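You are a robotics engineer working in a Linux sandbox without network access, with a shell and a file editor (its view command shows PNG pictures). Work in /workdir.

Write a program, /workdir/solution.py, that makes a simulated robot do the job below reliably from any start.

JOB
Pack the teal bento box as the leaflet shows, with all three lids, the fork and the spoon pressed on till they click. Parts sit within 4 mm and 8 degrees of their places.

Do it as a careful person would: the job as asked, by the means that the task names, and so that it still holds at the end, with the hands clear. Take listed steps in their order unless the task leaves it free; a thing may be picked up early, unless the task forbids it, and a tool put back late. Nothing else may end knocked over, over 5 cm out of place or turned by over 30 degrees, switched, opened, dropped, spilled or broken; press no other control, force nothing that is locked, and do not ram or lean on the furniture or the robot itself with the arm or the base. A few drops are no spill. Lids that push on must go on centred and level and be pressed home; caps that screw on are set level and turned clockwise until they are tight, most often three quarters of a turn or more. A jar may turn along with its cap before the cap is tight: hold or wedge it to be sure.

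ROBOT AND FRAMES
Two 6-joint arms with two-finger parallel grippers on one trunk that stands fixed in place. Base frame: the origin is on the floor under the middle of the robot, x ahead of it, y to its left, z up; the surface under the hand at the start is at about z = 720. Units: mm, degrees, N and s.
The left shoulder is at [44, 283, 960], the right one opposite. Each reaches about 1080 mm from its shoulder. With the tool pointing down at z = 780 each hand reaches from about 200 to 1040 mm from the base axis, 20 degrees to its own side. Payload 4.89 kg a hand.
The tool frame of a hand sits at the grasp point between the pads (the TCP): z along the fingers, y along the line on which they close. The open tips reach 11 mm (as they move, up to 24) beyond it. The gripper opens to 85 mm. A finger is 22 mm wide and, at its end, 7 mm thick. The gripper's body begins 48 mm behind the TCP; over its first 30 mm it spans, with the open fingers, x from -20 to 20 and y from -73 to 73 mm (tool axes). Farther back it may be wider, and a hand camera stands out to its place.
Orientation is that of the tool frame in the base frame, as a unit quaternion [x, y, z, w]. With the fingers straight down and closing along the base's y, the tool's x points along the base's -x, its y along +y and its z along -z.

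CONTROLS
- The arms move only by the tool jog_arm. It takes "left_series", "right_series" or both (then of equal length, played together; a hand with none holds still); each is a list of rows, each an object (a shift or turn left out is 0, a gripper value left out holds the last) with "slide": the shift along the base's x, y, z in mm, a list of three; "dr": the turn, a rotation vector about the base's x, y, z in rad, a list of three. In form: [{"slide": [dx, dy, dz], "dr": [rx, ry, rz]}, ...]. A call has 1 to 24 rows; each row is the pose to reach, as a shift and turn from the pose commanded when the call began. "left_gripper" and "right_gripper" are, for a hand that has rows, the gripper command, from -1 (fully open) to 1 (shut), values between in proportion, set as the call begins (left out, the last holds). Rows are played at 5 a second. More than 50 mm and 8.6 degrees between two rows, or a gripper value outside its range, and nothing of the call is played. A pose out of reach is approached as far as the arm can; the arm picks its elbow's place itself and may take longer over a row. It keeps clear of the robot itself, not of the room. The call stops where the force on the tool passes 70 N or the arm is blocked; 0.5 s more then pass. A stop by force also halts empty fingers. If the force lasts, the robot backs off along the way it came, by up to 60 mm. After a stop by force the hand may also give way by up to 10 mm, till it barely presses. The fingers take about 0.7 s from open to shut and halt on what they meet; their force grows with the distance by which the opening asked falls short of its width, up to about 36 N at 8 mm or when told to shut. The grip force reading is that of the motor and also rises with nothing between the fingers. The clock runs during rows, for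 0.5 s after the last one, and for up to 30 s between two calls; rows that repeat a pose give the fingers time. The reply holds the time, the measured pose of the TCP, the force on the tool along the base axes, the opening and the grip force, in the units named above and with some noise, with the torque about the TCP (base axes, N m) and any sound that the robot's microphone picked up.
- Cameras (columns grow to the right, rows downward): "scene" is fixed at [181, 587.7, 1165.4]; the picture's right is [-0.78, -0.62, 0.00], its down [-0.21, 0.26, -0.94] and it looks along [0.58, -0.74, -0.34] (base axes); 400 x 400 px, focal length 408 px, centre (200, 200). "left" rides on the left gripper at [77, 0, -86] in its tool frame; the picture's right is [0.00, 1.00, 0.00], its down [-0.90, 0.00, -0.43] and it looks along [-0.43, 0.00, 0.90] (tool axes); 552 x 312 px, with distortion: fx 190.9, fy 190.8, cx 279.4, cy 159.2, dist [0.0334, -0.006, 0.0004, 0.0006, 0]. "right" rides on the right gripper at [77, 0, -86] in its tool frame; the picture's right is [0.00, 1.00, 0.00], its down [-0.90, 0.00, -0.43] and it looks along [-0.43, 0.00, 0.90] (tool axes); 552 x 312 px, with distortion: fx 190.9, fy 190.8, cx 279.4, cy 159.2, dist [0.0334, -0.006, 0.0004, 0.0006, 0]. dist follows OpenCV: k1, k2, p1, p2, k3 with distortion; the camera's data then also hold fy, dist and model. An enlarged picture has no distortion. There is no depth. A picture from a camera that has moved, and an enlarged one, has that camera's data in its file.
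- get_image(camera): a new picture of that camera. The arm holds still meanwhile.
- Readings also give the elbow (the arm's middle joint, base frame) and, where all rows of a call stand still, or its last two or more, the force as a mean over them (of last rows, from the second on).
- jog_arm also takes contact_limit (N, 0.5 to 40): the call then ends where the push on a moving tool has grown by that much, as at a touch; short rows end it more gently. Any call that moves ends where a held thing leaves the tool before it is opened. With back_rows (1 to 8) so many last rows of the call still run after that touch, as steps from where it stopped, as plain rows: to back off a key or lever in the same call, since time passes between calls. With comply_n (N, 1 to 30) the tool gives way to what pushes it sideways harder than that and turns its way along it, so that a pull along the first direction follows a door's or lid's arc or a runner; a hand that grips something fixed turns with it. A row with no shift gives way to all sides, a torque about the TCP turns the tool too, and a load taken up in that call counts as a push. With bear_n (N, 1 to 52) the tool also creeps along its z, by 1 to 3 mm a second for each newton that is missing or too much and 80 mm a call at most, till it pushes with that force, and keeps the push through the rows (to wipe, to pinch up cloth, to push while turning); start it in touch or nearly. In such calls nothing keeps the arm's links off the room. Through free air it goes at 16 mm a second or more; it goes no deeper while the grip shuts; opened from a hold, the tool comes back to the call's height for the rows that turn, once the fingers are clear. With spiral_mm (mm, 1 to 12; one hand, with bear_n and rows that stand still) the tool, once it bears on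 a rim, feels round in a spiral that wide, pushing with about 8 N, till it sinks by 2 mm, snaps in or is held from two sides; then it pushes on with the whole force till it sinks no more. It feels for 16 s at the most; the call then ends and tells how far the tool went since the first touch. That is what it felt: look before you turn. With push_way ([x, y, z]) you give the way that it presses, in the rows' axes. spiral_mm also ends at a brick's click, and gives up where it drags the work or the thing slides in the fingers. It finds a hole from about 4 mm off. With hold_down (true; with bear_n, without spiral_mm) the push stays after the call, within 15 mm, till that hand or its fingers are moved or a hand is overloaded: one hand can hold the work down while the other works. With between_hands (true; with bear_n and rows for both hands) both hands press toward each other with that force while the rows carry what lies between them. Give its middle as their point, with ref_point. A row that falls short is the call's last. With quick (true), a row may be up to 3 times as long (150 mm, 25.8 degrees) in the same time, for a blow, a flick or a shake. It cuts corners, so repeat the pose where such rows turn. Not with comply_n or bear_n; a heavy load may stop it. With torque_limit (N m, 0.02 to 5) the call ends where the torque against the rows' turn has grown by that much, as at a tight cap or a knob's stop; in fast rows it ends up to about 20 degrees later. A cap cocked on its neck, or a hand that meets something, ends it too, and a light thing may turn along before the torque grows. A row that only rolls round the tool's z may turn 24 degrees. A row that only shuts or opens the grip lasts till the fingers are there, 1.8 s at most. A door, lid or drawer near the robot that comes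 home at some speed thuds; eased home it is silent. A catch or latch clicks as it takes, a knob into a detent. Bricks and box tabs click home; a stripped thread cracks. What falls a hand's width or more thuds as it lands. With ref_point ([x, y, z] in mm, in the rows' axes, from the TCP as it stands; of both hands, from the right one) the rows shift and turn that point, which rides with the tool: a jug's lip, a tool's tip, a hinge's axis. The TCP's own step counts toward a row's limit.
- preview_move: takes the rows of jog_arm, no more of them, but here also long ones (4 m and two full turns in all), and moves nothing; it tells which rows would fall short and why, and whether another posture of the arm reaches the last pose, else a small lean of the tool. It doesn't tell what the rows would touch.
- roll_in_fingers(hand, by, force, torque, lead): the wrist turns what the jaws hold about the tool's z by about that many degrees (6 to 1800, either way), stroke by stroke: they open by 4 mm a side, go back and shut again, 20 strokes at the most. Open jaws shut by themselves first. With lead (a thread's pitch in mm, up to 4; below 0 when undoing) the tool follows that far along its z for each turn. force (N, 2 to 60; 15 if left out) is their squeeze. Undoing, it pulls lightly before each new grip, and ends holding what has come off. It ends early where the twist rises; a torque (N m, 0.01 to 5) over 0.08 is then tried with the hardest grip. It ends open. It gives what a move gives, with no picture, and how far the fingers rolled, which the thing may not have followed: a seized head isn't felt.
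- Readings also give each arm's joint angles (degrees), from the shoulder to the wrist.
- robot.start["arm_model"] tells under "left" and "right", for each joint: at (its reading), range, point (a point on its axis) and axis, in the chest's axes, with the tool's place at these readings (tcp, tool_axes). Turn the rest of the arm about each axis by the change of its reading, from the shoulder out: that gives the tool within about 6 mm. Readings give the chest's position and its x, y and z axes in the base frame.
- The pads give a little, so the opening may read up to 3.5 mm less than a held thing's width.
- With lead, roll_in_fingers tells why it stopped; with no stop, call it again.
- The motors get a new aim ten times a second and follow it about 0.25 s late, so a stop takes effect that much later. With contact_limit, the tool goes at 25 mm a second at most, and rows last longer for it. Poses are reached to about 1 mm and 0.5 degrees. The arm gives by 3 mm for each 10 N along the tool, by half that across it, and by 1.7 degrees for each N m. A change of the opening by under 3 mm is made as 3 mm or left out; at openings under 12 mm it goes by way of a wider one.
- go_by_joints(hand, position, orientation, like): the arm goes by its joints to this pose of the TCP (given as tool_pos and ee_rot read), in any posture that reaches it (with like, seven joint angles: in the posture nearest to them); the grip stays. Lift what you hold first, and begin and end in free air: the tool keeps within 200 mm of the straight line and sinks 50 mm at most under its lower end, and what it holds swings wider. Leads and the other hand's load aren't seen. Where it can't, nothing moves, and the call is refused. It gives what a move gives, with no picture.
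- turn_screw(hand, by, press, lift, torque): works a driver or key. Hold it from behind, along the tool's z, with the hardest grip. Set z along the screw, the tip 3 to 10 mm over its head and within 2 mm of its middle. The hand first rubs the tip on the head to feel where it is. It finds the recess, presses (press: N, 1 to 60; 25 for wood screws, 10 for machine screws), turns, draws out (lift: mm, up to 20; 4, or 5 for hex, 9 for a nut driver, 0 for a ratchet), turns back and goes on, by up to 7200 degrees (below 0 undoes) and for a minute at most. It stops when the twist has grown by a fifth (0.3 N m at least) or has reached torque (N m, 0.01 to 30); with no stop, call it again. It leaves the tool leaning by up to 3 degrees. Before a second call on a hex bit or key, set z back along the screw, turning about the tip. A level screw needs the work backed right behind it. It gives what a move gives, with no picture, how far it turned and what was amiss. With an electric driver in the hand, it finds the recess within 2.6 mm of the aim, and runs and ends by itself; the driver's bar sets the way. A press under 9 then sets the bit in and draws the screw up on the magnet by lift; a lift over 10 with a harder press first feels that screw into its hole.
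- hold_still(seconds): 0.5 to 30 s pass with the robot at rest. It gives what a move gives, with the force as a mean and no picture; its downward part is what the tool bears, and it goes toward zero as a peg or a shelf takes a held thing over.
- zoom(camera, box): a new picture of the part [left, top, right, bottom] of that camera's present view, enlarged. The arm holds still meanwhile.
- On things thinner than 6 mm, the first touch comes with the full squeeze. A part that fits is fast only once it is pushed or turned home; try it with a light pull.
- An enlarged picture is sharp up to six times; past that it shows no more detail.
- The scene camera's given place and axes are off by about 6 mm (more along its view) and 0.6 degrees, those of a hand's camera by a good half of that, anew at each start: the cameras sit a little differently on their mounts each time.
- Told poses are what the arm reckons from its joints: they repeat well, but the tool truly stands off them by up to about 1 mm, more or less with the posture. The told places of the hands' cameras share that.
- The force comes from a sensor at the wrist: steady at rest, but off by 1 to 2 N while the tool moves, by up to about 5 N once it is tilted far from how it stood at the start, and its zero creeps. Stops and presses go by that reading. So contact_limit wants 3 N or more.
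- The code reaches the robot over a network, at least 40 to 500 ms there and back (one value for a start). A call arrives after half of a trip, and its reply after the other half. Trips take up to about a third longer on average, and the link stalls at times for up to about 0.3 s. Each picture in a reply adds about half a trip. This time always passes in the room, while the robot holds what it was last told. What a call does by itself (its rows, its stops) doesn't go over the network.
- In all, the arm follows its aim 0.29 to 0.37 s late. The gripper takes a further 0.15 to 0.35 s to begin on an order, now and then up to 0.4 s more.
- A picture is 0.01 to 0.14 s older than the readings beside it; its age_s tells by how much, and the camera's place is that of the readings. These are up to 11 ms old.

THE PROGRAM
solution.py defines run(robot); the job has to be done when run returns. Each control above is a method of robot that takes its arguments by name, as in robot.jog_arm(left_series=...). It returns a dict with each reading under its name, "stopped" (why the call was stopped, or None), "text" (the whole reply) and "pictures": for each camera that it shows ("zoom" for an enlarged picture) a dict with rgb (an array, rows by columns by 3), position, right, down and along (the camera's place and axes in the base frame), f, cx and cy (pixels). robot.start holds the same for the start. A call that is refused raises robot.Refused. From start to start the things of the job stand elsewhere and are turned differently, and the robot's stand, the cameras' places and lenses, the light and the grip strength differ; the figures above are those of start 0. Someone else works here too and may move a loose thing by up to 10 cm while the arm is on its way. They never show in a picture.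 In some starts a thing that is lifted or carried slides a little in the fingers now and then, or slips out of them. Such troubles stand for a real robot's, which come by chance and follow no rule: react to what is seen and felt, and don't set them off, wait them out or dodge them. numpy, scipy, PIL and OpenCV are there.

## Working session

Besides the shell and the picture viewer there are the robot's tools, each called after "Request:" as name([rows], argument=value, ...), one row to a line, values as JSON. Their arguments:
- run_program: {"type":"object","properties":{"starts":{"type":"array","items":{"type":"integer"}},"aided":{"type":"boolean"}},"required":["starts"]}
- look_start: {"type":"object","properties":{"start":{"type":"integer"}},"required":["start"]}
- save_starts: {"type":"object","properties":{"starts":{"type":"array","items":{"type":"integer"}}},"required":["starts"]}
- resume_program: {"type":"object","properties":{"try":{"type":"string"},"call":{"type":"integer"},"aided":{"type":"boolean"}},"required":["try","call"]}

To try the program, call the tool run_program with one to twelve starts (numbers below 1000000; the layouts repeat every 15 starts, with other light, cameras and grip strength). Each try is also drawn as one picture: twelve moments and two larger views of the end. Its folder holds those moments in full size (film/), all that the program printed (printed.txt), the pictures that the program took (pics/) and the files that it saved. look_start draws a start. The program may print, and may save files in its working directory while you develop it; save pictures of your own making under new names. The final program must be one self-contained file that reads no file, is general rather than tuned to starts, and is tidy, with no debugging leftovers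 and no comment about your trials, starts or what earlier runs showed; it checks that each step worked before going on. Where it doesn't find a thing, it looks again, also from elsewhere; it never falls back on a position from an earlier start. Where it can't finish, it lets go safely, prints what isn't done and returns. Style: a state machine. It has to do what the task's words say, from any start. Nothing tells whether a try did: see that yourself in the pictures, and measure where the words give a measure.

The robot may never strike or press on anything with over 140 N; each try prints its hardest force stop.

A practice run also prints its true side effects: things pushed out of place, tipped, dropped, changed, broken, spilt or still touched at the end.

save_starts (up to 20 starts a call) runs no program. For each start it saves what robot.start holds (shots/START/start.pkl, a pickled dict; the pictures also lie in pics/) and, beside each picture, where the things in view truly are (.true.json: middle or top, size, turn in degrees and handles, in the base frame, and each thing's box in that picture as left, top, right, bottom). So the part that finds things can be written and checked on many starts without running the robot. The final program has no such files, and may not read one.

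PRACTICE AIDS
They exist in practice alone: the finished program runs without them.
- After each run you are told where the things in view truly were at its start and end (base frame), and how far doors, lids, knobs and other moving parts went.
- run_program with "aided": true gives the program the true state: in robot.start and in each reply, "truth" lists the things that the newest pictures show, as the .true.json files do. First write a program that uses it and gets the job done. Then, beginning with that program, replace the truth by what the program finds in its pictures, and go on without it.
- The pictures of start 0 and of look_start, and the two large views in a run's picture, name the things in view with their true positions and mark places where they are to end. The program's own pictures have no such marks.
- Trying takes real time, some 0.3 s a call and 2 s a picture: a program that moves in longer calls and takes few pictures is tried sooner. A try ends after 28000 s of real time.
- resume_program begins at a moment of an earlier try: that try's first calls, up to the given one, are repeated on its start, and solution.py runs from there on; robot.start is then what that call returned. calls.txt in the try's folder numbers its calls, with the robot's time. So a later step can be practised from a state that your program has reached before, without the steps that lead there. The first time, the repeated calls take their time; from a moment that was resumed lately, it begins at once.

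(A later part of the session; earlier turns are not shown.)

```bash
cd /workdir && for s in 202 207 210 212; do echo "--- $s"; grep -E "=====|!!|INJECT|PUSH|SLIDE|examined|->" runs/027_start$s/log.txt | grep -v "judged" | cut -c1-175; done
```

```text
--- 202
  51 ===== right divider try 1 L cost 10.3   w 3 room 13.0 tilt 32 32 [915.9 230.8 746.3]
  59   INJECT divider f 0.53 [905.4  31.5 806.5] box [  9.3 161.   78. ]
  60   !! Blocked('injected: the held thing left the tool')
  63   -> survey divider
  90   examined divider judge [906.1  -8.9 746.5] lean 11 TRUE green box divider [907.0, -9.0, 747.0] 14 -91.0
 102 ===== right divider try 3 L cost 10.2   w 3 room 14.0 tilt 32 32 [915.7 265.6 745.8]
 122   SLIDE R cost 1.5 way [  0. -26.   0.] at [-77.5  -0.   65.2]
 122   -> slide_box divider
 148   examined divider judge [906.  -16.9 728.3] lean 90 TRUE green box divider [907.0, -17.0, 730.0] 90 164.0
 148 ===== left divider try 3 L cost 3.4 staged  w 47.5 room 14.0 tilt 13 16 [898.5  31.3 747.2]
 148   -> sight carrot cup
 176   -> survey divider
 203   examined divider judge [905.7 -17.  729.3] lean 90 TRUE green box divider [907.0, -17.0, 730.0] 90 -20.0
 203   PUSH divider L cost 11.7 way [-69.6  18.6   0. ] from [905.7 -17.  729.3] tilt 39
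 203   -> push divider
 217   examined divider judge [905.7 -16.4 728.5] lean 90 TRUE green box divider [905.0, -17.0, 730.0] 90 -20.0
 227   -> survey divider
 254   examined divider judge [904.5 -16.9 728.7] lean 90 TRUE green box divider [905.0, -17.0, 730.0] 90 -20.0
 254   -> survey divider
 284   examined divider judge [904.8 -16.7 729.5] lean 90 TRUE green box divider [905.0, -17.0, 730.0] 90 -20.0
 284   PUSH divider L cost 7.9 way [-69.6  18.6   0. ] from [904.8 -16.7 729.5] tilt 39
 284   -> push divider
 298   examined divider judge [905.3 -16.5 728.6] lean 90 TRUE green box divider [905.0, -16.0, 730.0] 90 -20.0
 308   -> survey divider
 334   examined divider judge [905.  -17.1 729.1] lean 90 TRUE green box divider [905.0, -16.0, 730.0] 90 -20.0
--- 207
  45 ===== right divider try 1 L cost 2.7   w 3 room 12.7 tilt 1 0 [818.8 331.2 747.4]
  53   INJECT divider f 0.57 [804.8  92.5 806.4] box [  8.  122.   77.3]
  54   !! Blocked('injected: the held thing left the tool')
  57   -> survey divider
  83   examined divider judge [796.2  18.6 752.2] lean 83 TRUE green box divider [796.0, 18.0, 752.0] 95 10.0
  91 ===== right divider try 3 L cost 12.2  PASS w3 w 36 room 14.0 tilt 8 44 [796.2  18.6 752.2]
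  96   !! Blocked('the fingers did not get hold of the divider')
  98   -> survey divider
 127   examined divider judge [796.9  23.5 752.4] lean 83 TRUE green box divider [797.0, 23.0, 753.0] 93 0.0
 135 ===== right divider try 5 L cost 12.2  PASS w3 w 36 room 14.0 tilt 8 44 [796.9  23.5 752.4]
 135   -> grasp divider
 140   !! Blocked('the fingers did not get hold of the divider')
 142   -> survey divider
 168   examined divider judge [796.9  28.4 752.9] lean 85 TRUE green box divider [797.0, 28.0, 753.0] 93 0.0
 176 ===== right divider try 7 L cost 12.2  PASS w3 w 36 room 14.0 tilt 6 44 [796.9  28.4 752.9]
 176   -> grasp divider
 181   !! Blocked('the fingers did not get hold of the divider')
 183   -> survey divider
 210   examined divider judge [797.2  44.5 738.6] lean 90 TRUE green box divider [797.0, 44.0, 738.0] 90 -78.0
 218   PUSH divider L cost 11.8 way [ 0. 23.  0.] from [797.2  44.5 738.6] tilt 8
 218   -> push divider
 232   examined divider judge [797.1  54.6 738.6] lean 90 TRUE green box divider [797.0, 54.0, 738.0] 90 -23.0
 240   -> survey divider
 266   examined divider survey [ 746.9 -352.5  748.9] lean 3 TRUE orange lunch fork [697.0, -306.0, 741.0] 0 -90.0
 293   examined divider judge [796.7  54.  738.6] lean 90 TRUE green box divider [797.0, 54.0, 738.0] 90 -23.0
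 293   -> survey divider
--- 210
  47 ===== right divider try 1 R cost 5.2   w 3 room 13.4 tilt 26 24 [817.7 180.3 747.4]
  69 ===== left divider try 1 L cost 3.8   w 3 room 14.0 tilt 19 16 [819.8 215.8 745.9]
  91 ===== pepper pot try 1 R cost 7.6   w 47 room 14.0 tilt 16 16 [895.3  60.7 742.3]
 110 ===== tofu pot try 1 L cost 9.9   w 47 room 14.0 tilt 10 16 [941.1 148.7 733.6]
 114 ===== tofu pot try 2 L cost 12.1   w 47 room 14.0 tilt 9 24 [937.  150.8 739.4]
 130 ===== pepper pot's lid try 1 R cost 7.3   w 53.6 room 14.0 tilt 7 8 [795.3 100.5 732. ]
 159   examined pot lid judge [856.5  29.5 734.1] lean 0 TRUE purple pot lid [856.0, 30.0, 734.0] 0 -38.0
 161 ===== pepper pot's lid try 3 R cost 7.3   w 53.6 room 14.0 tilt 1 0 [621.8 -41.6 732.5]
 169   INJECT pot lid f 0.63 [ 754.2 -172.5  794.5] box [-42.7   5.1  64.8]
 170   !! Blocked('injected: the held thing left the tool')
 173   -> survey pot lid
 201   examined pot lid judge [ 748.6 -171.2  744. ] lean 180 TRUE purple pot lid [748.0, -172.0, 742.0] 180 95.0
 209   -> survey pot lid
 237   examined pot lid judge [ 748.6 -171.1  744. ] lean 180 TRUE purple pot lid [748.0, -172.0, 742.0] 180 95.0
 237   -> survey pot lid
 265   examined pot lid judge [ 748.5 -171.3  743.5] lean 180 TRUE purple pot lid [748.0, -172.0, 742.0] 180 95.0
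 265   -> survey pot lid
 291   examined pot lid judge [ 748.5 -171.2  743.8] lean 180 TRUE purple pot lid [748.0, -172.0, 742.0] 180 95.0
 291   -> survey pot lid
 319   examined pot lid judge [ 748.4 -171.3  744.2] lean 180 TRUE purple pot lid [748.0, -172.0, 742.0] 180 95.0
 319   -> survey pot lid
--- 212
  46 ===== right divider try 1 L cost 2.7   w 3 room 12.8 tilt 2 0 [819.7 330.5 747.6]
  66 ===== left divider try 1 L cost 2.5   w 3 room 14.0 tilt 0 0 [820.1 364.8 747.4]
  74   INJECT divider f 0.56 [806.8 185.5 807.8] box [  9.3 215.6  78.4]
  75   !! Blocked('injected: the held thing left the tool')
  78   -> survey divider
 104   examined divider judge [805.8 125.1 730.9] lean 90 TRUE green box divider [806.0, 125.0, 730.0] 90 -89.0
 112   SLIDE L cost 1.4 way [26.  0.  0.] at [-77.5   0.   65.2]
 112   -> slide_box divider
 128 ===== left divider try 4 R cost 18.5  PASS w3 w 36 room 3.2 tilt 24 43 [804.5 125.3 730.8]
 133 ===== left divider try 5 L cost 2.5 staged  w 47.5 room 14.0 tilt 2 0 [797.4 165.2 748.1]
 133   -> sight carrot cup
 161 ===== left divider try 6 R cost 2.6 staged  w 42 room 14.0 tilt 5 0 [705.7 128.8 741.9]
 161   -> sight wrap
 190 ===== left divider try 7 L cost 4.2 staged  w 47 room 9.0 tilt 15 16 [909.2 160.9 743.3]
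 190   -> sight pepper pot
 217   PUSH divider L cost inf way [-62.3  36.2   0. ] from [806.2 124.9 730.9] tilt 25
 217   -> push divider
 230   examined divider judge [805.1 125.  730.6] lean 94 TRUE green box divider [805.0, 125.0, 730.0] 90 11.0
 238   PUSH divider L cost inf way [-62.3  36.2   0. ] from [805.1 125.  730.6] tilt 14
 238   -> push divider
 251   examined divider judge [797.3 127.2 730.9] lean 90 TRUE green box divider [797.0, 127.0, 730.0] 90 11.0
 259   SLIDE L cost 1.4 way [-26.2   0.5   0. ] at [-77.5   0.   65.2]
 276 ===== left divider try 10 R cost 23.6  PASS w3 w 36 room 3.9 tilt 56 38 [796.  127.4 730.8]
 281 ===== left divider try 11 R cost 24.2  PASS w3 w 36 room 3.4 tilt 56 38 [796.7 127.7 729.5]
 287   !! Blocked('stopped in row 7 (right hand): the held thing left the tool; the commanded pose is now the measured one')
 290   -> survey divider
 317   examined divider judge [633.5  79.8 737.4] lean 65 TRUE green box divider [633.0, 80.0, 737.0] 112 111.0
 327 ===== left divider try 13 R cost 4.0 staged  w 53.6 room 6.8 tilt 1 0 [607.8 107.3 732.6]
 327   -> sight pot lid
```

```bash
cd /workdir && for s in 204 206 209; do echo "--- $s"; grep -E "=====|!!|INJECT|PUSH|SLIDE|examined|->" runs/027_start$s/log.txt | grep -v "judged" | cut -c1-160 | tail -n 42; done
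```

```text
--- 204
 247 ===== tofu pot's lid try 1 L cost 12.0   w 53.6 room 13.9 tilt 16 16 [798.6 395.3 731.4]
 257   INJECT pot lid f 0.98 [ 859.  -104.   793.8] box [-37.7 -73.8  64.8]
 258   !! Blocked('injected: the held thing left the tool')
 261   -> survey pot lid
 289   examined pot lid judge [ 860.  -104.6  760.9] lean 0 TRUE purple pot lid [860.0, -105.0, 761.0] 0 -103.0
 308 ===== carrot cup try 1 L cost 11.7   w 47.5 room 14.0 tilt 23 24 [906.8 143.3 747.3]
 327 ===== broccoli cup try 1 L cost 8.1   w 47.5 room 14.0 tilt 6 8 [895.7 259.5 746.5]
 345 ===== back wrap try 1 L cost 6.8   w 42 room 14.0 tilt 16 16 [815.4 259.6 742.9]
 354   INJECT wrap f 0.24 [838.3 218.6 803.4] box [-58.2 248.8  74.4]
 355   !! Blocked('injected: the held thing left the tool')
 359   -> survey wrap
 388   examined wrap judge [840.3 211.1 741.8] lean 0 TRUE pinwheel wrap [840.0, 211.0, 742.0] 0 -112.0
 396 ===== back wrap try 3 L cost 7.0   w 42 room 14.0 tilt 16 16 [840.3 211.1 741.8]
 401   !! Blocked('stopped in row 8 (left hand): the held thing left the tool; the commanded pose is now the measured one')
 405   -> survey wrap
 431   examined wrap judge [854.3 182.5 741.8] lean 0 TRUE pinwheel wrap [854.0, 183.0, 742.0] 0 -119.0
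 439 ===== back wrap try 5 L cost 6.8   w 42 room 14.0 tilt 16 16 [854.3 182.5 741.8]
 455 ===== front wrap try 1 L cost 3.9   w 42 room 14.0 tilt 2 0 [824.9 147.6 741.9]
 463   INJECT wrap f 0.32 [829.7 130.6 801.3] box [-66.9 160.8  72.3]
 464   !! Blocked('injected: the held thing left the tool')
 468   -> survey wrap
 498   examined wrap judge [832.4 126.4 741.8] lean 0 TRUE pinwheel wrap [833.0, 127.0, 742.0] 0 -149.0
 506 ===== front wrap try 3 L cost 4.0   w 42 room 14.0 tilt 0 0 [832.4 126.4 741.8]
 520 ===== back wrap's pick try 1 L cost 15.1   w 12.7 room 11.7 tilt 48 42 [692.6  96.3 735.8]
 528   INJECT pick f 0.60 [855.9  60.4 807.9] box [-40.7  90.6  78.8]
 529   !! Blocked('injected: the held thing left the tool')
 532   -> survey pick
 562   examined pick judge [929.   74.2 739.3] lean 90 TRUE red food pick [929.0, 75.0, 739.0] 88 96.0
 570 ===== back wrap's pick try 3 L cost 8.2 staged  w 42 room 3.3 tilt 16 16 [933.5  44.5 745.8]
 570   -> sight wrap
 590   -> survey pick
 621   examined pick judge [928.7  74.2 739. ] lean 90 TRUE red food pick [929.0, 74.0, 739.0] 88 96.0
 621   -> survey pick
 640 ===== back wrap try 9 L cost 6.8   w 42 room 14.0 tilt 16 16 [954.1 184.2 741.8]
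 667   examined pick survey [1058.6   71.9  804. ] lean 0 TRUE red food pick [929.0, 74.0, 739.0] 88 96.0
 697   examined pick judge [928.7  74.3 739. ] lean 90 TRUE red food pick [929.0, 74.0, 739.0] 88 96.0
 707 ===== back wrap's pick try 6 R cost 8.3 staged  w 42 room 5.3 tilt 24 24 [933.4  46.  747.6]
 707   -> sight wrap
 726   -> survey pick
 754   examined pick judge [928.8  74.1 738.8] lean 90 TRUE red food pick [929.0, 74.0, 739.0] 88 96.0
 754   -> survey pick
 784   examined pick judge [928.8  74.2 739.1] lean 90 TRUE red food pick [929.0, 74.0, 739.0] 88 96.0
--- 206
  51 ===== right divider try 1 L cost 7.0   w 3 room 12.8 tilt 31 32 [922.4 314.9 746.4]
  71 ===== left divider try 1 L cost 5.2   w 3 room 9.9 tilt 16 16 [921.7 279.5 747.5]
  79   INJECT divider f 1.00 [897.3 -43.5 806.9] box [-1.  36.9 77.9]
  80   !! Blocked('injected: the held thing left the tool')
  83   -> survey divider
 108   examined divider judge [908.5 -42.3 774.2] lean 19 TRUE green box divider [910.0, -43.0, 774.0] 19 -90.0
 116 ===== left divider try 3 R cost 3.8   w 3 room 14.0 tilt 11 8 [908.5 -42.3 774.2]
 134 ===== pepper pot try 1 R cost 7.9   w 47 room 14.0 tilt 23 24 [885.9 100.3 743.1]
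 142   INJECT pepper pot f 0.91 [ 932.9 -154.2  804.6] box [ 36.9 -75.4  75.5]
 143   !! Blocked('injected: the held thing left the tool')
 146   -> survey pepper pot
 175   examined pepper pot judge [ 933.4 -153.9  747.2] lean 0 TRUE pepper spread pot [934.0, -155.0, 747.0] 0 -38.0
 185 ===== tofu pot try 1 L cost 13.2   w 47 room 14.0 tilt 23 24 [1006.9  156.5  744.1]
 193   INJECT tofu pot f 0.87 [ 859.1 -154.8  803.7] box [-37.3 -75.   74.6]
 194   !! Blocked('injected: the held thing left the tool')
 197   -> survey tofu pot
 225   examined tofu pot judge [ 859.3 -153.2  747.2] lean 0 TRUE tofu spread pot [860.0, -154.0, 747.0] 0 71.0
 233 ===== pepper pot's lid try 1 R cost 11.8   w 53.6 room 11.1 tilt 11 16 [737.  165.6 733.9]
 260 ===== tofu pot's lid try 1 R cost 9.4   w 53.6 room 8.2 tilt 1 0 [746.8  36.2 734.1]
 286 ===== carrot cup try 1 R cost 7.9   w 47.5 room 14.0 tilt 15 16 [738.2 244.1 749.6]
 306 ===== broccoli cup try 1 L cost 10.4   w 47.5 room 14.0 tilt 10 8 [913.3 227.5 747.3]
 325 ===== back wrap try 1 R cost 7.1   w 42 room 14.0 tilt 17 24 [678.5 -37.2 739.3]
 346 ===== front wrap try 1 L cost 5.5   w 42 room 14.0 tilt 9 8 [814.4 172.1 741.1]
 364 ===== back wrap's pick try 1 L cost 16.2 staged  w 12.7 room 14.0 tilt 1 0 [779.  301.9 734.8]
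 383 ===== back wrap's pick try 2 R cost 11.7   w 12.7 room 14.0 tilt 56 34 [754.6  69.2 735.4]
 389   INJECT pick f 0.85 [932.1  -4.5 807.3] box [36.7 74.3 78.3]
 390   !! Blocked('injected: the held thing left the tool')
 393   -> survey pick
 420   examined pick judge [933.6  -5.3 754.7] lean 0 TRUE red food pick [934.0, -5.0, 755.0] 0 77.0
 430 ===== front wrap's pick try 1 R cost 17.0 staged  w 12.7 room 5.8 tilt 11 8 [ 834.5 -219.8  734.8]
 449 ===== front wrap's pick try 2 L cost 11.4   w 12.7 room 14.0 tilt 56 34 [720.5  68.6 735.4]
 474   examined pick survey [859.5  -4.5 769.6] lean 1 TRUE red food pick [829.0, -6.0, 750.0] 180 114.0
 502   examined pick survey [827.9   6.6 738.9] lean 90 TRUE red food pick [829.0, -6.0, 750.0] 180 114.0
 529   examined pick survey [1066.6 -238.   797. ] lean 0 TRUE purple pot lid [936.0, -155.0, 760.0] 0 -37.0
 559   examined pick survey [1062.8 -272.   797. ] lean 0 TRUE green bento lid [929.0, -360.0, 746.0] 0 -90.0
 589   examined pick survey [1078.3 -177.9  824. ] lean 0 TRUE red food pick [934.0, -5.0, 755.0] 0 77.0
 617   examined pick survey [1071.8  -91.9  804. ] lean 0 TRUE red food pick [934.0, -5.0, 755.0] 0 77.0
 666   examined pick survey [831.1  -5.6 748. ] lean 0 TRUE red food pick [829.0, -6.0, 750.0] 180 114.0
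 693   examined pick survey [1059. -308.  809.] lean 0 TRUE green bento lid [929.0, -360.0, 746.0] 0 -90.0
 721   examined pick survey [1071.8  -91.9  804. ] lean 0 TRUE red food pick [934.0, -5.0, 755.0] 0 77.0
 751   examined pick survey [1066.6 -238.   797. ] lean 0 TRUE purple pot lid [936.0, -155.0, 760.0] 0 -37.0
 781   examined pick survey [1062.8 -272.   797. ] lean 0 TRUE green bento lid [929.0, -360.0, 746.0] 0 -90.0
--- 209
 206   examined pepper pot judge [868.6 161.6 743.3] lean 0 TRUE pepper spread pot [869.0, 160.0, 743.0] 0 -100.0
 214 ===== pepper pot try 3 L cost 5.3   w 47 room 14.0 tilt 8 8 [868.6 161.6 743.3]
 228 ===== tofu pot try 1 L cost 9.7   w 47 room 9.6 tilt 26 24 [936.6 296.4 737.4]
 232 ===== tofu pot try 2 L cost 12.1   w 47 room 4.9 tilt 27 32 [938.7 294.6 739.1]
 257 ===== pepper pot's lid try 1 R cost 7.9   w 53.6 room 14.0 tilt 2 0 [614.  206.9 733.5]
 284 ===== tofu pot's lid try 1 L cost 6.3   w 53.6 room 14.0 tilt 0 0 [646.2 343.9 731.7]
 310 ===== carrot cup try 1 L cost 5.3   w 47.5 room 14.0 tilt 2 0 [794.3 217.2 747.6]
 318   INJECT carrot cup f 0.44 [810.7 143.  806.6] box [ 14.5 121.9  77.4]
 319   !! Blocked('injected: the held thing left the tool')
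 323   -> survey carrot cup
 350   examined carrot cup judge [831.2 104.8 757.8] lean 95 TRUE yellow carrot cup [831.0, 103.0, 757.0] 93 174.0
 360 ===== carrot cup try 3 R cost 24.2 staged  w 47.5 room 2.0 tilt 37 58 [832.3 102.9 758.3]
 378 ===== carrot cup try 4 L cost 5.3   w 47.5 room 14.0 tilt 0 0 [628.2 165.4 747.2]
 392 ===== broccoli cup try 1 L cost 5.4   w 47.5 room 14.0 tilt 3 0 [793.5 312.3 746.9]
 410 ===== back wrap try 1 L cost 3.9   w 42 room 14.0 tilt 3 0 [700.7 225.5 742.5]
 428 ===== front wrap try 1 L cost 4.0   w 42 room 14.0 tilt 2 0 [713.  311.5 741.9]
 436   INJECT wrap f 0.41 [730.6 238.1 801.5] box [-65.  218.1  72.4]
 437   !! Blocked('injected: the held thing left the tool')
 441   -> survey wrap
 467   examined wrap judge [734.2 231.9 741.9] lean 0 TRUE pinwheel wrap [734.0, 231.0, 742.0] 0 -77.0
 475 ===== front wrap try 3 L cost 3.9   w 42 room 14.0 tilt 0 0 [734.2 231.9 741.9]
 490 ===== back wrap's pick try 1 L cost 15.1   w 12.7 room 3.2 tilt 55 34 [563.8  86.8 726.3]
 495 ===== back wrap's pick try 2 L cost 16.0   w 12.7 room 7.8 tilt 49 42 [565.5  86.7 726.5]
 510   SLIDE R cost 1.4 way [-27.6  27.    0. ] at [-77.5  -0.   65.2]
 510   -> slide_box pick
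 528 ===== front wrap's pick try 2 R cost 28.8 staged  w 3.5 room 13.9 tilt 15 17 [909.3  39.7 732.3]
 536   !! Blocked('the fingers did not get hold of the pick')
 538   -> survey pick
 566   examined pick judge [907.   42.3 734.7] lean 90 TRUE red food pick [907.0, 41.0, 735.0] 88 165.0
 574   SLIDE R cost 1.4 way [ 26.5 -25.6   0. ] at [-77.5  -0.   65.2]
 591   PUSH pick L cost 8.4 way [  9.8 -35.7   0. ] from [907.   42.3 734.7] tilt 14
 591   -> push pick
 605   examined pick judge [945.6  34.8 726.5] lean 90 TRUE red food pick [945.0, 33.0, 726.0] 88 180.0
 613   -> survey pick
 642   examined pick judge [945.7  34.9 726.5] lean 90 TRUE red food pick [945.0, 33.0, 726.0] 88 180.0
 642   -> survey pick
 672   examined pick judge [945.7  34.7 726.5] lean 90 TRUE red food pick [945.0, 33.0, 726.0] 88 180.0
 672   -> survey pick
 701   examined pick judge [945.7  34.7 726.5] lean 90 TRUE red food pick [945.0, 33.0, 726.0] 88 180.0
 701   -> survey pick
 732   examined pick judge [945.6  34.7 726.5] lean 90 TRUE red food pick [945.0, 33.0, 726.0] 88 180.0
 732   -> survey pick
```

```bash
cd /workdir && cat src/e_plan.py
```

```text
# ---------------------------------------------------------------------------------------------
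# Planning
# ---------------------------------------------------------------------------------------------

HOVER = 45.0
AMPLE_ROOM = 14.0
# How much wider than a thing the jaws stand at the least, to take it, to let it go and to pass it on.
TAKING_GAP, LEAVING_GAP, PASSING_GAP = 5.0, 3.5, 16.0
# A push begins this far from a thing, and goes on for so many steps of this length.
RUN_UP, PUSH_COUNTS, PUSH_STEP = 18.0, (2, 4, 6, 9), 7.0
# The leaflet leans back behind the board. It is kept clear of as if it were a stair with these heights.
LEAFLET_STEPS = (-9, 20, 45, 65, 80, 100, 130, 180, 240, 300)


class Prism:
    """The space under a convex body."""

    def __init__(self, body):
        corners = cv2.convexHull(body[:, :2].astype(np.float32))
        corners = cv2.approxPolyDP(corners, 0.2, True)[:, 0].astype(float)
        normals = unit(np.roll(corners, -1, axis=0) - corners)[:, ::-1] * (1, -1)
        self.normals = normals * np.sign(normals[0] @ (corners[0] - corners.mean(axis=0)))
        self.offsets = np.sum(self.normals * corners, axis=1)
        self.low, self.high, self.top = corners.min(axis=0), corners.max(axis=0), body[:, 2].max()

    def near(self, balls, reach):
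        """The numbers of the balls that come within `reach` of it from the side, and their distances."""
        x, y, _, radius = balls.T
        reach = reach + radius
        index = np.flatnonzero((x > self.low[0] - reach) & (x < self.high[0] + reach)
                               & (y > self.low[1] - reach) & (y < self.high[1] + reach))
        return index, (balls[index, :2] @ self.normals.T - self.offsets).max(axis=1) - radius[index]


class Terrain:
    """All that stands on and around the table."""

    def __init__(self, board, box, things):
        self.board = board
        ground = [block((-1500, 1500), (-1500, 1500), (TABLE_Z - BOARD_Z,)), block(*BOARD, (0,))]
        neighbours = [block((-400, 600), (side * 520, side * 1200), (120,)) for side in (1, -1)]
        leaflet = [apply(shift(x=157) @ turn("z", about), block((0.55 * low, 400), (-255, 255), (high,)))
                   for low, high in zip(LEAFLET_STEPS, LEAFLET_STEPS[1:]) for about in (7, -7)]
        bodies = [apply(board, body) for body in ground + neighbours + leaflet + fixtures()]
        bodies += [apply(box, body) for body in box_solids()] + [body for thing in things for body in thing.bodies()]
        self.prisms = [Prism(body) for body in bodies]

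    def room(self, balls, ample=AMPLE_ROOM):
        """How far each ball (x, y, z, radius) is, sideways, from all that reaches up to it."""
        flat = balls.reshape(-1, 4)
        order = np.argsort(flat[:, 2] - flat[:, 3])
        flat = np.asfortranarray(flat[order])
        bottoms, room = flat[:, 2] - flat[:, 3], np.full(len(flat), ample)
        for prism in self.prisms:
            index, gaps = prism.near(flat[:np.searchsorted(bottoms, prism.top + 0.5)], ample)
            room[order[index]] = np.minimum(room[order[index]], gaps)
        return room.reshape(balls.shape[:-1])

    def lift_for(self, balls, room):
        """How far the balls must rise to pass over all that lies within `room` of them."""
        flat = np.asfortranarray(balls.reshape(-1, 4))
        lift = -np.inf
        for prism in self.prisms:
            index, gaps = prism.near(flat, room)
            close = flat[index[gaps < room]]
            lift = max(lift, np.max(prism.top - close[:, 2] + close[:, 3], initial=-np.inf))
        return lift

    def height(self, points):
        """The height of the highest thing under or over each point."""
        flat = np.asfortranarray(np.insert(points.reshape(-1, 3), 3, 0, axis=1))
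        heights = np.full(len(flat), -np.inf)
        for prism in self.prisms:
            index, gaps = prism.near(flat, 0.0)
            heights[index[gaps < 0]] = np.maximum(heights[index[gaps < 0]], prism.top)
        return heights.reshape(points.shape[:-1])

    def shows(self, points, eye):
        """Which points can be seen from the eye."""
        rays = points[:, None] + np.arange(2, 120, 2.0)[:, None] * unit(eye - points)[:, None]
        return self.room(np.insert(rays + 2 * UP, 3, 0, axis=2), 1.0).min(axis=1) > 0.5


@cache
def jaw_pose(width, low, top, tilt):
    """The tool pose, tilted about y, whose pads reach down to `low` and meet the faces at x = 0."""
    pose = turn("y", tilt) @ DOWN
    pose[2, 3] = low - apply(pose, block((-11, 11), (0,), (tip_of(width),)))[:, 2].min()
    pad = apply(pose, block(np.linspace(-11, 11, 23), (0,), tip_of(width) - np.arange(0, 36)))
    pose[0, 3] = -pad[pad[:, 2] <= top, 0].mean()
    return pose


def tools_for(kind, hold):
    """The tool poses of a hold in the frame that the thing rests in, and what each costs."""
    axis = shift(z=hold.width / 2)
    options = [(shift(station, aside) @ axis @ turn("x", roll) @ inverse(axis) @ turn("z", about)
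                @ jaw_pose(hold.width, hold.low, hold.top, tilt),
                math.hypot(station - hold.stations[0], aside) / min(kind.radius / 6, 15))
               for station, aside, roll, about, tilt in product(hold.stations, hold.asides, hold.rolls, hold.turns, hold.tilts)]
    return [np.array(column) for column in zip(*options)]


def rate_poses(side, poses, opening, terrain):
    """For each tool pose: what it costs to go down to it with the jaws so open, and the room around them."""
    _, first, back = np.unique(np.round(poses.reshape(-1, 16) + 1e-4, 2) + 0.0, axis=0, return_index=True,
                               return_inverse=True)
    poses = poses[first]
    reach = np.minimum(spare_reach(side, poses), spare_reach(side, shift(z=HOVER) @ poses))
    roll = np.abs(roll_of(side, poses))
    tilt = tilt_of(poses)
    able = (reach > 5) & (roll < ROLL_LIMIT) & (tilt < 62)
    rooms = np.zeros(len(poses))
    rooms[able] = terrain.room(robot_balls(side, poses[able], jaw_opening(opening))).min(axis=1)
    costs = 18 / np.maximum(rooms + 0.3, 0.3) + (tilt / 22) ** 2 + np.maximum(35 - reach, 0) / 10 + (roll / 170) ** 2
    return np.where(rooms > 0.2, costs, np.inf)[back.ravel()], rooms[back.ravel()]


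@dataclass
class Move:
    """One hand's way of taking a thing and bringing it to `place`.

    That is its seat, unless it is `staged` on a free spot or passed to the other hand's `onward` move.
    """
    cost: float
    side: int
    grasp: np.ndarray
    width: float
    room: float
    place: np.ndarray
    staged: bool = False
    onward: "Move" = None


def cheapest(moves):
    return min(filter(None, moves), key=lambda move: move.cost, default=None)


def takings(kind, pose, side, terrain):
    """For each hold of the thing, the moves by which the hand can take it from the pose or leave it there."""
    rest, frame = resting_frame(kind, pose)
    if 0 < terrain.board[2, 3] - frame[2, 3] < 3:
        frame[2, 3] = terrain.board[2, 3]
    for rank, hold in enumerate(rest.holds):
        tools, base = tools_for(kind, hold)
        costs, rooms = rate_poses(side, frame @ tools, hold.width + TAKING_GAP, terrain)
        moves = [Move(cost, side, grasp, hold.width, room, pose)
                 for cost, grasp, room in zip(costs + base + 4 * rank, inverse(pose) @ frame @ tools, rooms) if cost < np.inf]
        if moves:
            yield moves


def taking_cost(kind, pose, terrain):
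    """What the easiest way to take the thing costs."""
    moves = cheapest(move for side in (1, -1) for moves in takings(kind, pose, side, terrain) for move in moves)
    return moves.cost if moves else np.inf


def plan_setting(moves, places, terrain):
    """The best of the moves, all by one hand and one hold, to end at one of the places; or None."""
    tools = np.array(places)[:, None] @ np.array([move.grasp for move in moves])
    costs = rate_poses(moves[0].side, tools.reshape(-1, 4, 4), moves[0].width + LEAVING_GAP, terrain)[0]
    costs = costs.reshape(len(places), -1) + [move.cost for move in moves]
    where, which = np.unravel_index(np.argmin(costs), costs.shape)
    return replace(moves[which], cost=costs.min(), place=places[where]) if costs.min() < np.inf else None


def plan_direct(kind, pose, places, terrain):
    """The best single move of a thing from its pose to one of the places, or None."""
    return cheapest(plan_setting(moves, places, terrain) for side in (1, -1) for moves in takings(kind, pose, side, terrain))


def plan_slide(thing, place, terrain):
    """The best move that takes hold of the thing and slides it to a place close by, or None."""
    return cheapest(replace(move, place=place) for side in (1, -1) for moves in takings(thing.kind, thing.pose, side, terrain)
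                    for move in moves if spare_reach(side, shift(z=HOVER) @ place @ move.grasp) > 10)


def hands_clear(first, second):
    """Whether the grippers of two moves keep apart, each also while it is open and drawn back."""
    def balls(move, opening, backs):
        own = gripper_balls(round(jaw_opening(move.width + opening)))[::2]
        return np.vstack([np.column_stack([apply(move.grasp @ shift(z=-back), own[:, :3]), own[:, 3]]) for back in backs])

    for backs in ((0,), (30, 60)):
        for moving, still in ((first, second), (second, first)):
            one, other = balls(moving, PASSING_GAP, backs), balls(still, 0, (0,))
            if np.min(cdist(one[:, :3], other[:, :3]) - one[:, 3:] - other[:, 3]) < 9:
                return False
    return True


def plan_meeting(first, second, terrain):
    """The first move, ending in front of the box with both hands leaning alike toward the thing; or None."""
    down, apart = unit(first.grasp[:3, 2] + second.grasp[:3, 2]), unit(first.grasp[:3, 2] - second.grasp[:3, 2])
    axes = np.array([first.side * np.cross(apart, down), -first.side * apart, -down])
    middle = shift(*-(first.grasp + second.grasp)[:3, 3] / 2)
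    options = list(product((0, 60, -60), (70, 100, 130), (0, 15, -15, 30, -30)))
    poses = np.array([shift(terrain.board[0, 3] - 140, y, BOARD_Z + z) @ turn("z", about) @ pose_of(rotation=axes) @ middle
                      for y, z, about in options])
    costs = sum(rate_poses(move.side, poses @ move.grasp, move.width + PASSING_GAP, terrain)[0] for move in (first, second))
    costs += [z / 30 + abs(about) / 10 for _, z, about in options]
    if costs.min() == np.inf:
        return None
    return replace(first, cost=first.cost + second.cost + costs.min() / 2, place=poses[np.argmin(costs)], onward=second)


def plan_passed(kind, pose, place, terrain):
    """The best move in which one hand takes the thing and the other takes it over and sets it down, or None."""
    moves = []
    for side in (1, -1):
        firsts, seconds = sum(takings(kind, pose, side, terrain), []), sum(takings(kind, place, -side, terrain), [])
        if firsts and seconds:
            cosines = np.array([move.grasp[:3, 2] for move in firsts]) @ np.array([move.grasp[:3, 2] for move in seconds]).T
            costs = np.add.outer([move.cost for move in firsts], [move.cost for move in seconds])
            fitting = np.argwhere((cosines > -0.45) & (cosines < 0.55))
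            pairs = ((firsts[one], seconds[other]) for one, other in fitting[np.argsort(costs[tuple(fitting.T)])[:5000]])
            moves += [plan_meeting(*pair, terrain) for pair in islice((pair for pair in pairs if hands_clear(*pair)), 4)]
    return cheapest(moves)


@cache
def fingertips(turns, rolls=(0,)):
    """Tool poses, turned, tilted and rolled, in which the tips of the shut fingers stand on the origin."""
    return np.array([shift(z=7 * abs(math.sin(math.radians(roll)))) @ turn("z", about) @ turn("x", roll) @ jaw_pose(0, 0, 0.2, tilt)
                     for about, tilt, roll in product(turns, TILTS[:9], rolls)])


def plan_press(spot, side, terrain):
    """The best tool pose to bear on the spot with the shut fingers, or None."""
    tools = shift(*spot) @ fingertips(ANY_WAY)
    costs = rate_poses(side, shift(z=1) @ tools, 0, terrain)[0]
    return tools[np.argmin(costs)] if costs.min() < np.inf else None


def room_around(kind, poses, terrain):
    """How far each point of the thing is from the neighbours, in each of the poses."""
    points = kind.skin @ np.swapaxes(poses[..., :3, :3], -1, -2) + poses[..., None, :3, 3]
    points[..., 2] = np.maximum(points[..., 2], points[..., 2].min() + 6)
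    return terrain.room(np.insert(points, 3, 1, axis=-1), 45.0)


def pushed(kind, pose, contact, step, terrain):
    """The poses that a thing slides through while a point of it is pushed on step by step, and the room around them.

    It swings as it goes, unless a neighbour keeps it straight.
    """
    spread = np.var(apply(pose, kind.skin)[:, :2], axis=0).sum()
    swinging, straight = [pose], [shift(*(number * step)) @ pose for number in range(max(PUSH_COUNTS) + 1)]
    for number in range(max(PUSH_COUNTS)):
        point = contact + number * step
        arm = (point - apply(swinging[-1], kind.middle)) * (1, 1, 0)
        about = spin(np.cross(arm, step) / (spread + arm @ arm))
        swinging.append(pose_of(point + step, about) @ shift(*-point) @ swinging[-1])
    poses = np.array([swinging, straight])
    rooms = room_around(kind, poses, terrain)
    kept = int(np.sum(rooms[0, :5] < 0) > np.sum(rooms[1, :5] < 0) + 4)
    return poses[kept], rooms[kept]


def plan_stroke(frame, length, terrain, crowded):
    """The best hand and tool pose to come down at the frame, in the crowded terrain, and go on along its x; or None."""
    strokes = []
    for side in (1, -1):
        tools, costs = frame @ fingertips((0, 90, 180, 270), (0, 12, -12, 24, -24)), 0
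        for along in np.linspace(0, length, 5):
            if len(tools):
                costs = np.maximum(costs, rate_poses(side, shift(*(along * frame[:3, 0])) @ tools, 0, terrain if along else crowded)[0])
                tools, costs = tools[costs < 40], costs[costs < 40]
        strokes += [(cost, side, tool) for cost, tool in zip(costs, tools)]
    return min(strokes, key=lambda stroke: stroke[0])[1:] if strokes else None


def plan_push(kind, pose, terrain, crowded, chance):
    """The best move in which the shut fingers push the thing into the open, or None. `crowded` includes the thing.

    It costs what it will then cost to take the thing. By `chance` it is not the same move each time.
    """
    points = apply(pose, kind.skin)
    rim = points[ConvexHull(points[:, :2]).vertices]
    low, high = points[:, 2].min(), points[:, 2].max()
    options = []
    for (contact, outward), about in product(zip(*walk(rim, rim[:, :2], kind.radius / 6)), ANY_WAY):
        frame = shift(*contact[:2]) @ turn("z", heading(terrain.board) + about) @ shift(-RUN_UP)
        if outward @ frame[:2, 0] > -0.9:
            continue
        ground = max(low, terrain.height(apply(frame, block((-6, 6), (-6, 6), (0,)))).max())
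        if ground > high - 2:
            continue
        poses, rooms = pushed(kind, pose, contact, PUSH_STEP * frame[:3, 0], terrain)
        overlaps = np.maximum.accumulate(np.sum(rooms < 0, axis=1))
        ends = (inverse(terrain.board) @ poses @ shift(*kind.middle))[:, :2, 3]
        astray = np.abs(ends - np.clip(ends, *np.transpose(BOARD))).max(axis=1)
        swings = np.array([np.linalg.norm(turn_between(pose, one)) for one in poses])
        gains = (rooms.mean(axis=1) + np.percentile(rooms, 75, axis=1)) / 2 - astray / 4 - 6 * swings ** 2
        options += [(gains[count] + chance.normal(0, 0.7), shift(z=ground + min((high - ground) / 4, 4)) @ frame, count, poses[count])
                    for count in PUSH_COUNTS if overlaps[count] <= overlaps[0] + 2 and astray[count] <= max(astray[0], 25)]
    moves = []
    for _, frame, count, end in sorted(options, key=lambda option: -option[0])[:80]:
        length = RUN_UP - 9 + count * PUSH_STEP
        stroke = len(moves) < 12 and plan_stroke(frame, length, terrain, crowded)
        if stroke:
            moves.append(Move(taking_cost(kind, end, terrain), stroke[0], inverse(pose) @ stroke[1], 0, 0,
                              shift(*(length * frame[:3, 0])) @ pose))
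    return min(moves, key=lambda move: round(min(move.cost, 60) / 3), default=None)


def staging_places(kind, pose, terrain):
    """Poses on free spots of the board in which the thing lies as it does in the given pose."""
    lopsided = kind.turns is not ROUND or 10 < lean(pose) < 170
    rests = [turn("z", about) @ kind.settled(pose) for about in (range(0, 360, 45) if lopsided else (0,))]
    (front, back), (right, left) = BOARD
    edge = min(kind.radius + 10, 65)
    grid = apply(terrain.board, block(np.arange(front + edge, back - edge, 12), np.arange(right + edge, left - edge, 12), (0,)))
    places = []
    for rest in rests:
        footprint = np.unique((apply(rest, kind.shell) * (1, 1, 0)).round(1), axis=0)
        room = terrain.room(np.insert(grid[:, None] + footprint + 10 * UP, 3, 8, axis=2), 30.0).min(axis=1)
        for _ in range(3 if lopsided else 6):
            if room.max() > 0:
                spot = grid[np.argmax(room - 0.005 * np.abs(grid[:, 1]))]
                places.append(shift(*spot) @ rest)
                room[np.linalg.norm(grid - spot, axis=1) < 90] = 0
    return places


def alike(kind, places):
    return [place @ turn("z", about) for place in places for about in kind.turns]


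def plan_staged(kind, pose, spots, terrain):
    """The best move of a thing to one of the free spots, where it is let go as low as the fingers allow; or None."""
    for height in (0, 3, 6, 11):
        move = cheapest(plan_direct(kind, pose, alike(kind, [shift(z=height) @ spot]), terrain) for spot in spots)
        if move:
            return replace(move, staged=True)
    return None


def plan_aside(kind, pose, terrain):
    """The best move of a thing to any free spot, where it lies as it does now; or None."""
    spots = staging_places(kind, resting_frame(kind, pose)[0].pose, terrain)
    return plan_staged(kind, pose, spots[::1 + len(spots) // 9], terrain)


def plan_tipped(kind, pose, terrain):
    """The best move that lays a round thing where it can be stood up, or a lid so that it topples upright; or None."""
    spots = [spot for spot in staging_places(kind, turn("y", 72) if kind is POT_LID else LYING, terrain) if kind is POT_LID
             or plan_direct(kind, spot, alike(kind, [shift(*spot[:2, 3], terrain.board[2, 3])]), terrain)]
    return plan_staged(kind, pose, spots[::1 + len(spots) // 12], terrain)


def plan_move(kind, pose, place, terrain):
    """The best next move toward the place, or None.

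    It goes straight there or by way of a free spot. Failing that, a round thing that is not upright
    is tipped, and any other thing is passed from hand to hand.
    """
    moves = [plan_direct(kind, pose, alike(kind, [place]), terrain)]
    if moves[0] and moves[0].cost < 15:
        return moves[0]
    spots = [] if kind is DIVIDER else staging_places(kind, kind.rests[0].pose, terrain)
    onward = [(plan_direct(kind, spot, alike(kind, [place]), terrain), spot) for spot in spots]
    onward = sorted((pair for pair in onward if pair[0]), key=lambda pair: pair[0].cost)[:10]
    for second, spot in onward:
        first = plan_staged(kind, pose, [spot], terrain)
        if first:
            costs = sorted([first.cost, second.cost])
            moves.append(replace(first, cost=costs[1] + 0.2 * costs[0] + 4 + first.place[2, 3] - spot[2, 3]))
    if any(moves):
        return cheapest(moves)
    if kind.turns is not ROUND:
        return plan_passed(kind, pose, place, terrain)
    return plan_tipped(kind, pose, terrain) if lean(pose) > (125 if kind is PICK else 45) else None
```

```bash
cd /workdir && cat src/d_parts.py
```

```text
# ---------------------------------------------------------------------------------------------
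# The box and its parts. Each rests on its own z = 0, with its long side along x.
# ---------------------------------------------------------------------------------------------

TABLE_Z, BOARD_Z = 720.0, 729.0
BOARD = (-205, 125), (-420, 420)
FLOOR, RIM = 4.0, 48.0
SEAT_X, SEAT_Y, SLOT_Y = 37.0, 75.0, 37.0
BOX = Outline(("teal",), [block((-78.8, 78.8), (-113.8, 113.8), (0, RIM))])


def frame_walls(half_x, half_y, thickness, zs):
    return ([block((-half_x, half_x), (side * half_y, side * (half_y - thickness)), zs) for side in (1, -1)]
            + [block((side * half_x, side * (half_x - thickness)), (-half_y, half_y), zs) for side in (1, -1)])


def box_solids():
    ribs = [block((x * 68, x * 76), (y * 31, y * 43), (0, 40)) for x in (1, -1) for y in (1, -1)]
    seats = [circle(26, 7, 10) + (x, y, 0) for x in (SEAT_X, -SEAT_X) for y in (SEAT_Y, 0, -SEAT_Y)]
    return [block((-79, 79), (-114, 114), (0, FLOOR))] + frame_walls(79, 114, 3, (0, RIM)) + ribs + seats


def fixtures():
    """What stands fast on the board. The board's frame is that of the box as it is laid out."""
    rests = [block((-176, -84), (y - 5, y + 5), (0, 8)) for y in (-289, -225)]
    racks = [block((x - 9, x + 9), (352, 403), (0, 12)) for x in (-25, 65)]
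    return [block((-165, -135), (-5, 85), (0, 23))] + rests + racks


ROUND = tuple(range(0, 360, 5))
ANY_WAY, ACROSS, LENGTHWISE = ROUND[::3], (0, 180), (90, 270)
TILTS = (0, 8, -8, 16, -16, 24, -24, 32, -32, 40, -40, 48, -48, 56, -56)
UPRIGHT, LYING, ON_SIDE, OVERTURNED = np.eye(4), turn("y", 90), turn("x", 90), turn("x", 180)


@dataclass
class Hold:
    """Where the jaws take a resting thing.

    They meet faces that lie `width` apart and end at height `top`, and reach down to height `low`.
    They stand at one of the `stations` along x and `asides` along y, and close along y, turned by one
    of the `turns`. They lean by one of the `tilts`, round a lying cylinder also sideways by the `rolls`.
    """
    width: float
    low: float
    top: float
    stations: tuple = (0,)
    turns: tuple = ACROSS
    asides: tuple = (0,)
    tilts: tuple = TILTS
    rolls: tuple = (0,)


@dataclass
class Rest:
    """A way for a thing to lie: its pose over the origin, and the holds that it then offers."""
    pose: np.ndarray
    holds: list


@dataclass(eq=False)
class Kind:
    """A sort of part. It looks the same after each of its `turns` about z, if `reversible` also overturned.

    The first of its `rests` is how it is laid out; it then shows none of the `tints` that its colours
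    take on in the box's shade. A soft one is squeezed by `give` mm only.
    """
    name: str
    outline: Outline
    rests: list
    turns: tuple = (0,)
    solids: list = None
    reversible: bool = False
    give: float = 0.0
    tints: tuple = ()

    def __post_init__(self):
        self.colours, self.solids = self.outline.colours, self.solids or self.outline.bodies
        self.outline.colours += self.tints
        self.points = np.vstack(self.solids)
        self.middle = (self.points.min(axis=0) + self.points.max(axis=0)) / 2
        self.radius = float(np.linalg.norm(self.points - self.middle, axis=1).max())
        self.rests = [Rest(self.settled(rest.pose), rest.holds) for rest in self.rests]
        self.shell = shell(*zip(self.points.min(axis=0), self.points.max(axis=0)), 15)
        self.skin = skin(self.solids, 160)
        body = self.outline.bodies[0]
        spots = body[np.linspace(0, len(body) - 1, 24).astype(int)]
        self.filling = np.vstack([share * spots + (1 - share) * body.mean(axis=0) for share in (0.2, 0.4, 0.6, 0.8)])

    def settled(self, pose):
        """A pose turned like the given one, with the middle over the origin and the lowest point at z = 0."""
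        x, y, _ = apply(pose, self.middle)
        return shift(-x, -y, -apply(pose, self.points)[:, 2].min()) @ pose

    def turned(self, pose, about):
        """The pose after a turn of the thing about its middle, in its own axes."""
        return pose @ shift(*self.middle) @ about @ shift(*-self.middle)


def spread_out(step, count):
    return (0, *(side * step * number for number in range(1, count + 1) for side in (1, -1)))


def divider():
    rests = [Rest(UPRIGHT, [Hold(3, 19, 36, spread_out(14, 3))]), Rest(ON_SIDE, [Hold(36, 0.6, 3, spread_out(14, 4))])]
    outline = Outline(("lime",), [block((-75, 75), (-1.5, 1.5), (0, 36))])
    return Kind("divider", outline, rests, (0, 180), reversible=True, tints=("green",))


def pot(name, colour, *tints):
    outline = Outline((colour,), [turned_body((23.6, 21.3), (23.6, 28.3))], [circle(23.6, 28.3), circle(21, 28.3)],
                      [turned_body((21.3, 0), (21.3, 22))], [circle(21, 0)])
    rests = [Rest(UPRIGHT, [Hold(47, 16, 28, turns=ANY_WAY)]),
             Rest(LYING, [Hold(47, 13, 34, (10,)), Hold(28.3, 22, 46, turns=LENGTHWISE)]),
             Rest(OVERTURNED, [Hold(42.6, 12, 28, turns=ANY_WAY)])]
    return Kind(name, outline, rests, ROUND, [turned_body((21, 0), (23.5, 21), (23.5, 28.3))], tints=tints)


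def pot_lid():
    outline = Outline(("purple",), [turned_body((26.7, 0), (26.8, 9.5))], [circle(26.8, 9.5)],
                      under=[circle(26.7, 0), circle(24.4, 0)])
    flat = [Hold(53.6, 1.5, 9.5, turns=ANY_WAY)]
    rests = [Rest(UPRIGHT, flat), Rest(LYING, [Hold(53.6, 17, 37), Hold(9.5, 36, 53, turns=LENGTHWISE)]),
             Rest(OVERTURNED, flat)]
    return Kind("pot lid", outline, rests, ROUND)


def cup(name, *colours):
    body, food = turned_body((20.3, 0), (24, 25.4)), turned_body((19, 25), (17, 36))
    rests = [Rest(UPRIGHT, [Hold(47.5, 13, 25, turns=ANY_WAY)]),
             Rest(LYING, [Hold(47.5, 13, 34, (3,)), Hold(36, 20, 42, turns=LENGTHWISE)]),
             Rest(OVERTURNED, [Hold(47, 6, 20, turns=ANY_WAY)])]
    return Kind(name, Outline(colours, [body], vague=[food]), rests, ROUND, [body, food], give=5)


def wrap():
    rests = [Rest(UPRIGHT, [Hold(42, 10, 25, turns=ANY_WAY)]),
             Rest(LYING, [Hold(42, 11, 32, (2,)), Hold(25.5, 18, 41, turns=LENGTHWISE)])]
    return Kind("wrap", Outline(("warm",), [turned_body((20.8, 0), (20.9, 25.5))]), rests, ROUND, reversible=True, give=3)


def pick():
    head, stem = turned_body((6.35, 21.3), (6.35, 32.4), (4.4, 35)), turned_body((0.65, 0), (1.75, 5.6), (1.75, 22))
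    lying = [Hold(12.7, 1.2, 9, (11.5, 7.5, 3.5)), Hold(12.7, 3.8, 8, (11.5, 7.5), rolls=(0, 8, -8)),
             Hold(35, 1.2, 9, turns=LENGTHWISE), Hold(35, 3.8, 9, (0,), LENGTHWISE, (0, 3, -3, 5.5, -5.5), TILTS[:5]),
             Hold(3.5, 3.8, 8, (-10.5, -13))]
    rests = [Rest(LYING, lying), Rest(UPRIGHT, [Hold(12.7, 23, 33, turns=ANY_WAY)]),
             Rest(OVERTURNED, [Hold(12.7, 3, 13, turns=ANY_WAY)])]
    return Kind("pick", Outline(("red",), [head, stem]), rests, ROUND)


def big_lid():
    plate = block((-117.8, 117.8), (-82.8, 82.8), (0, 10.8))
    tray = [wall + (0, -TRAY_Y, 0) for wall in frame_walls(64.3, 27.4, 2.7, (11, 16.6))]
    clips = [block((x - 4, x + 4), (y - 10.5, y + 10.5), (11, 25)) for x in (-18, 46) for y in (FORK_Y, SPOON_Y)]
    outline = Outline(("lime",), [plate], [rectangle((-61.7, 61.7), (-TRAY_Y - 24.7, -TRAY_Y + 24.7), 16.6)])
    return Kind("big lid", outline, [Rest(UPRIGHT, [Hold(12, 15, 34, spread_out(15, 2))])],
                solids=[plate, block((-45, 45), (-6, 6), (11, 35))] + tray + clips)


def ice_pack():
    outline = Outline(("blue",), [rounded_block((-60, 60), (-22.9, 22.9), (0, 17.8), 3.2)])
    rests = [Rest(UPRIGHT, [Hold(46, 7.5, 16, spread_out(15, 2))]), Rest(ON_SIDE, [Hold(18, 24, 44, spread_out(15, 3))])]
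    return Kind("ice pack", outline, rests, (0, 180), reversible=True)


def cutlery(name, colour, head):
    handle = rounded_block((-25.5, 63), (-6.45, 6.45), (0, 9.2), 3)
    off_ground = Hold(13, 1.2, 8, (13, 5, 22, -8, 34))
    rests = [Rest(UPRIGHT, [Hold(13, -1.5, 8, (13, 5, 22)), off_ground]),
             Rest(OVERTURNED, [Hold(13, 1.2, 8, (13, -12, 34, 52))])]
    return Kind(name, Outline((colour,), [handle, head]), rests)


def open_box():
    walls = [Hold(3, 41.5, RIM, (-77.5, 77.5), LENGTHWISE), Hold(3, 41.5, RIM, asides=(112.5, -112.5))]
    return Kind("box", BOX, [Rest(UPRIGHT, walls)])


TRAY_Y, FORK_Y, SPOON_Y = 49.1, 32.0, 64.0
OPEN_BOX, BIG_LID, ICE_PACK = open_box(), big_lid(), ice_pack()
DIVIDER, POT_LID, WRAP, PICK = divider(), pot_lid(), wrap(), pick()
PEPPER_POT, TOFU_POT = pot("pepper pot", "pepper", "orange"), pot("tofu pot", "tofu", "sage")
CARROT_CUP, BROCCOLI_CUP = cup("carrot cup", "yellow", "orange"), cup("broccoli cup", "green")
FORK = cutlery("fork", "orange", np.array([(x, side * y, z) for x, y in ((-25.5, 6.5), (-35, 10.6), (-62.6, 10.6))
                                           for side in (1, -1) for z in (4, 6.3)]))
SPOON = cutlery("spoon", "pink", np.vstack([circle(1, 9) * (19, 13.1, 1), circle(1, 2) * (10, 7, 1)]) - (44.4, 0, 0))


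@dataclass(eq=False)
class Thing:
    """One part, where it was last seen. Of a `vague` one only the spot is known, not how it lies."""
    kind: Kind
    pose: np.ndarray
    vague: bool = False
    packed: bool = False

    @property
    def middle(self):
        return apply(self.pose, self.kind.middle)

    def bodies(self):
        return [apply(self.pose, solid) for solid in self.kind.solids]


def resting_frame(kind, pose):
    """The rest that is nearest to the thing's pose, and the frame, level or not, in which it rests so."""
    downhill = math.degrees(math.atan2(-pose[2, 1], -pose[2, 0]))
    options = [(rest, pose @ turn("z", about) @ inverse(rest.pose))
               for rest in kind.rests for about in ((downhill,) if kind.turns is ROUND else kind.turns)]
    return max(options, key=lambda option: option[1][2, 2])
```

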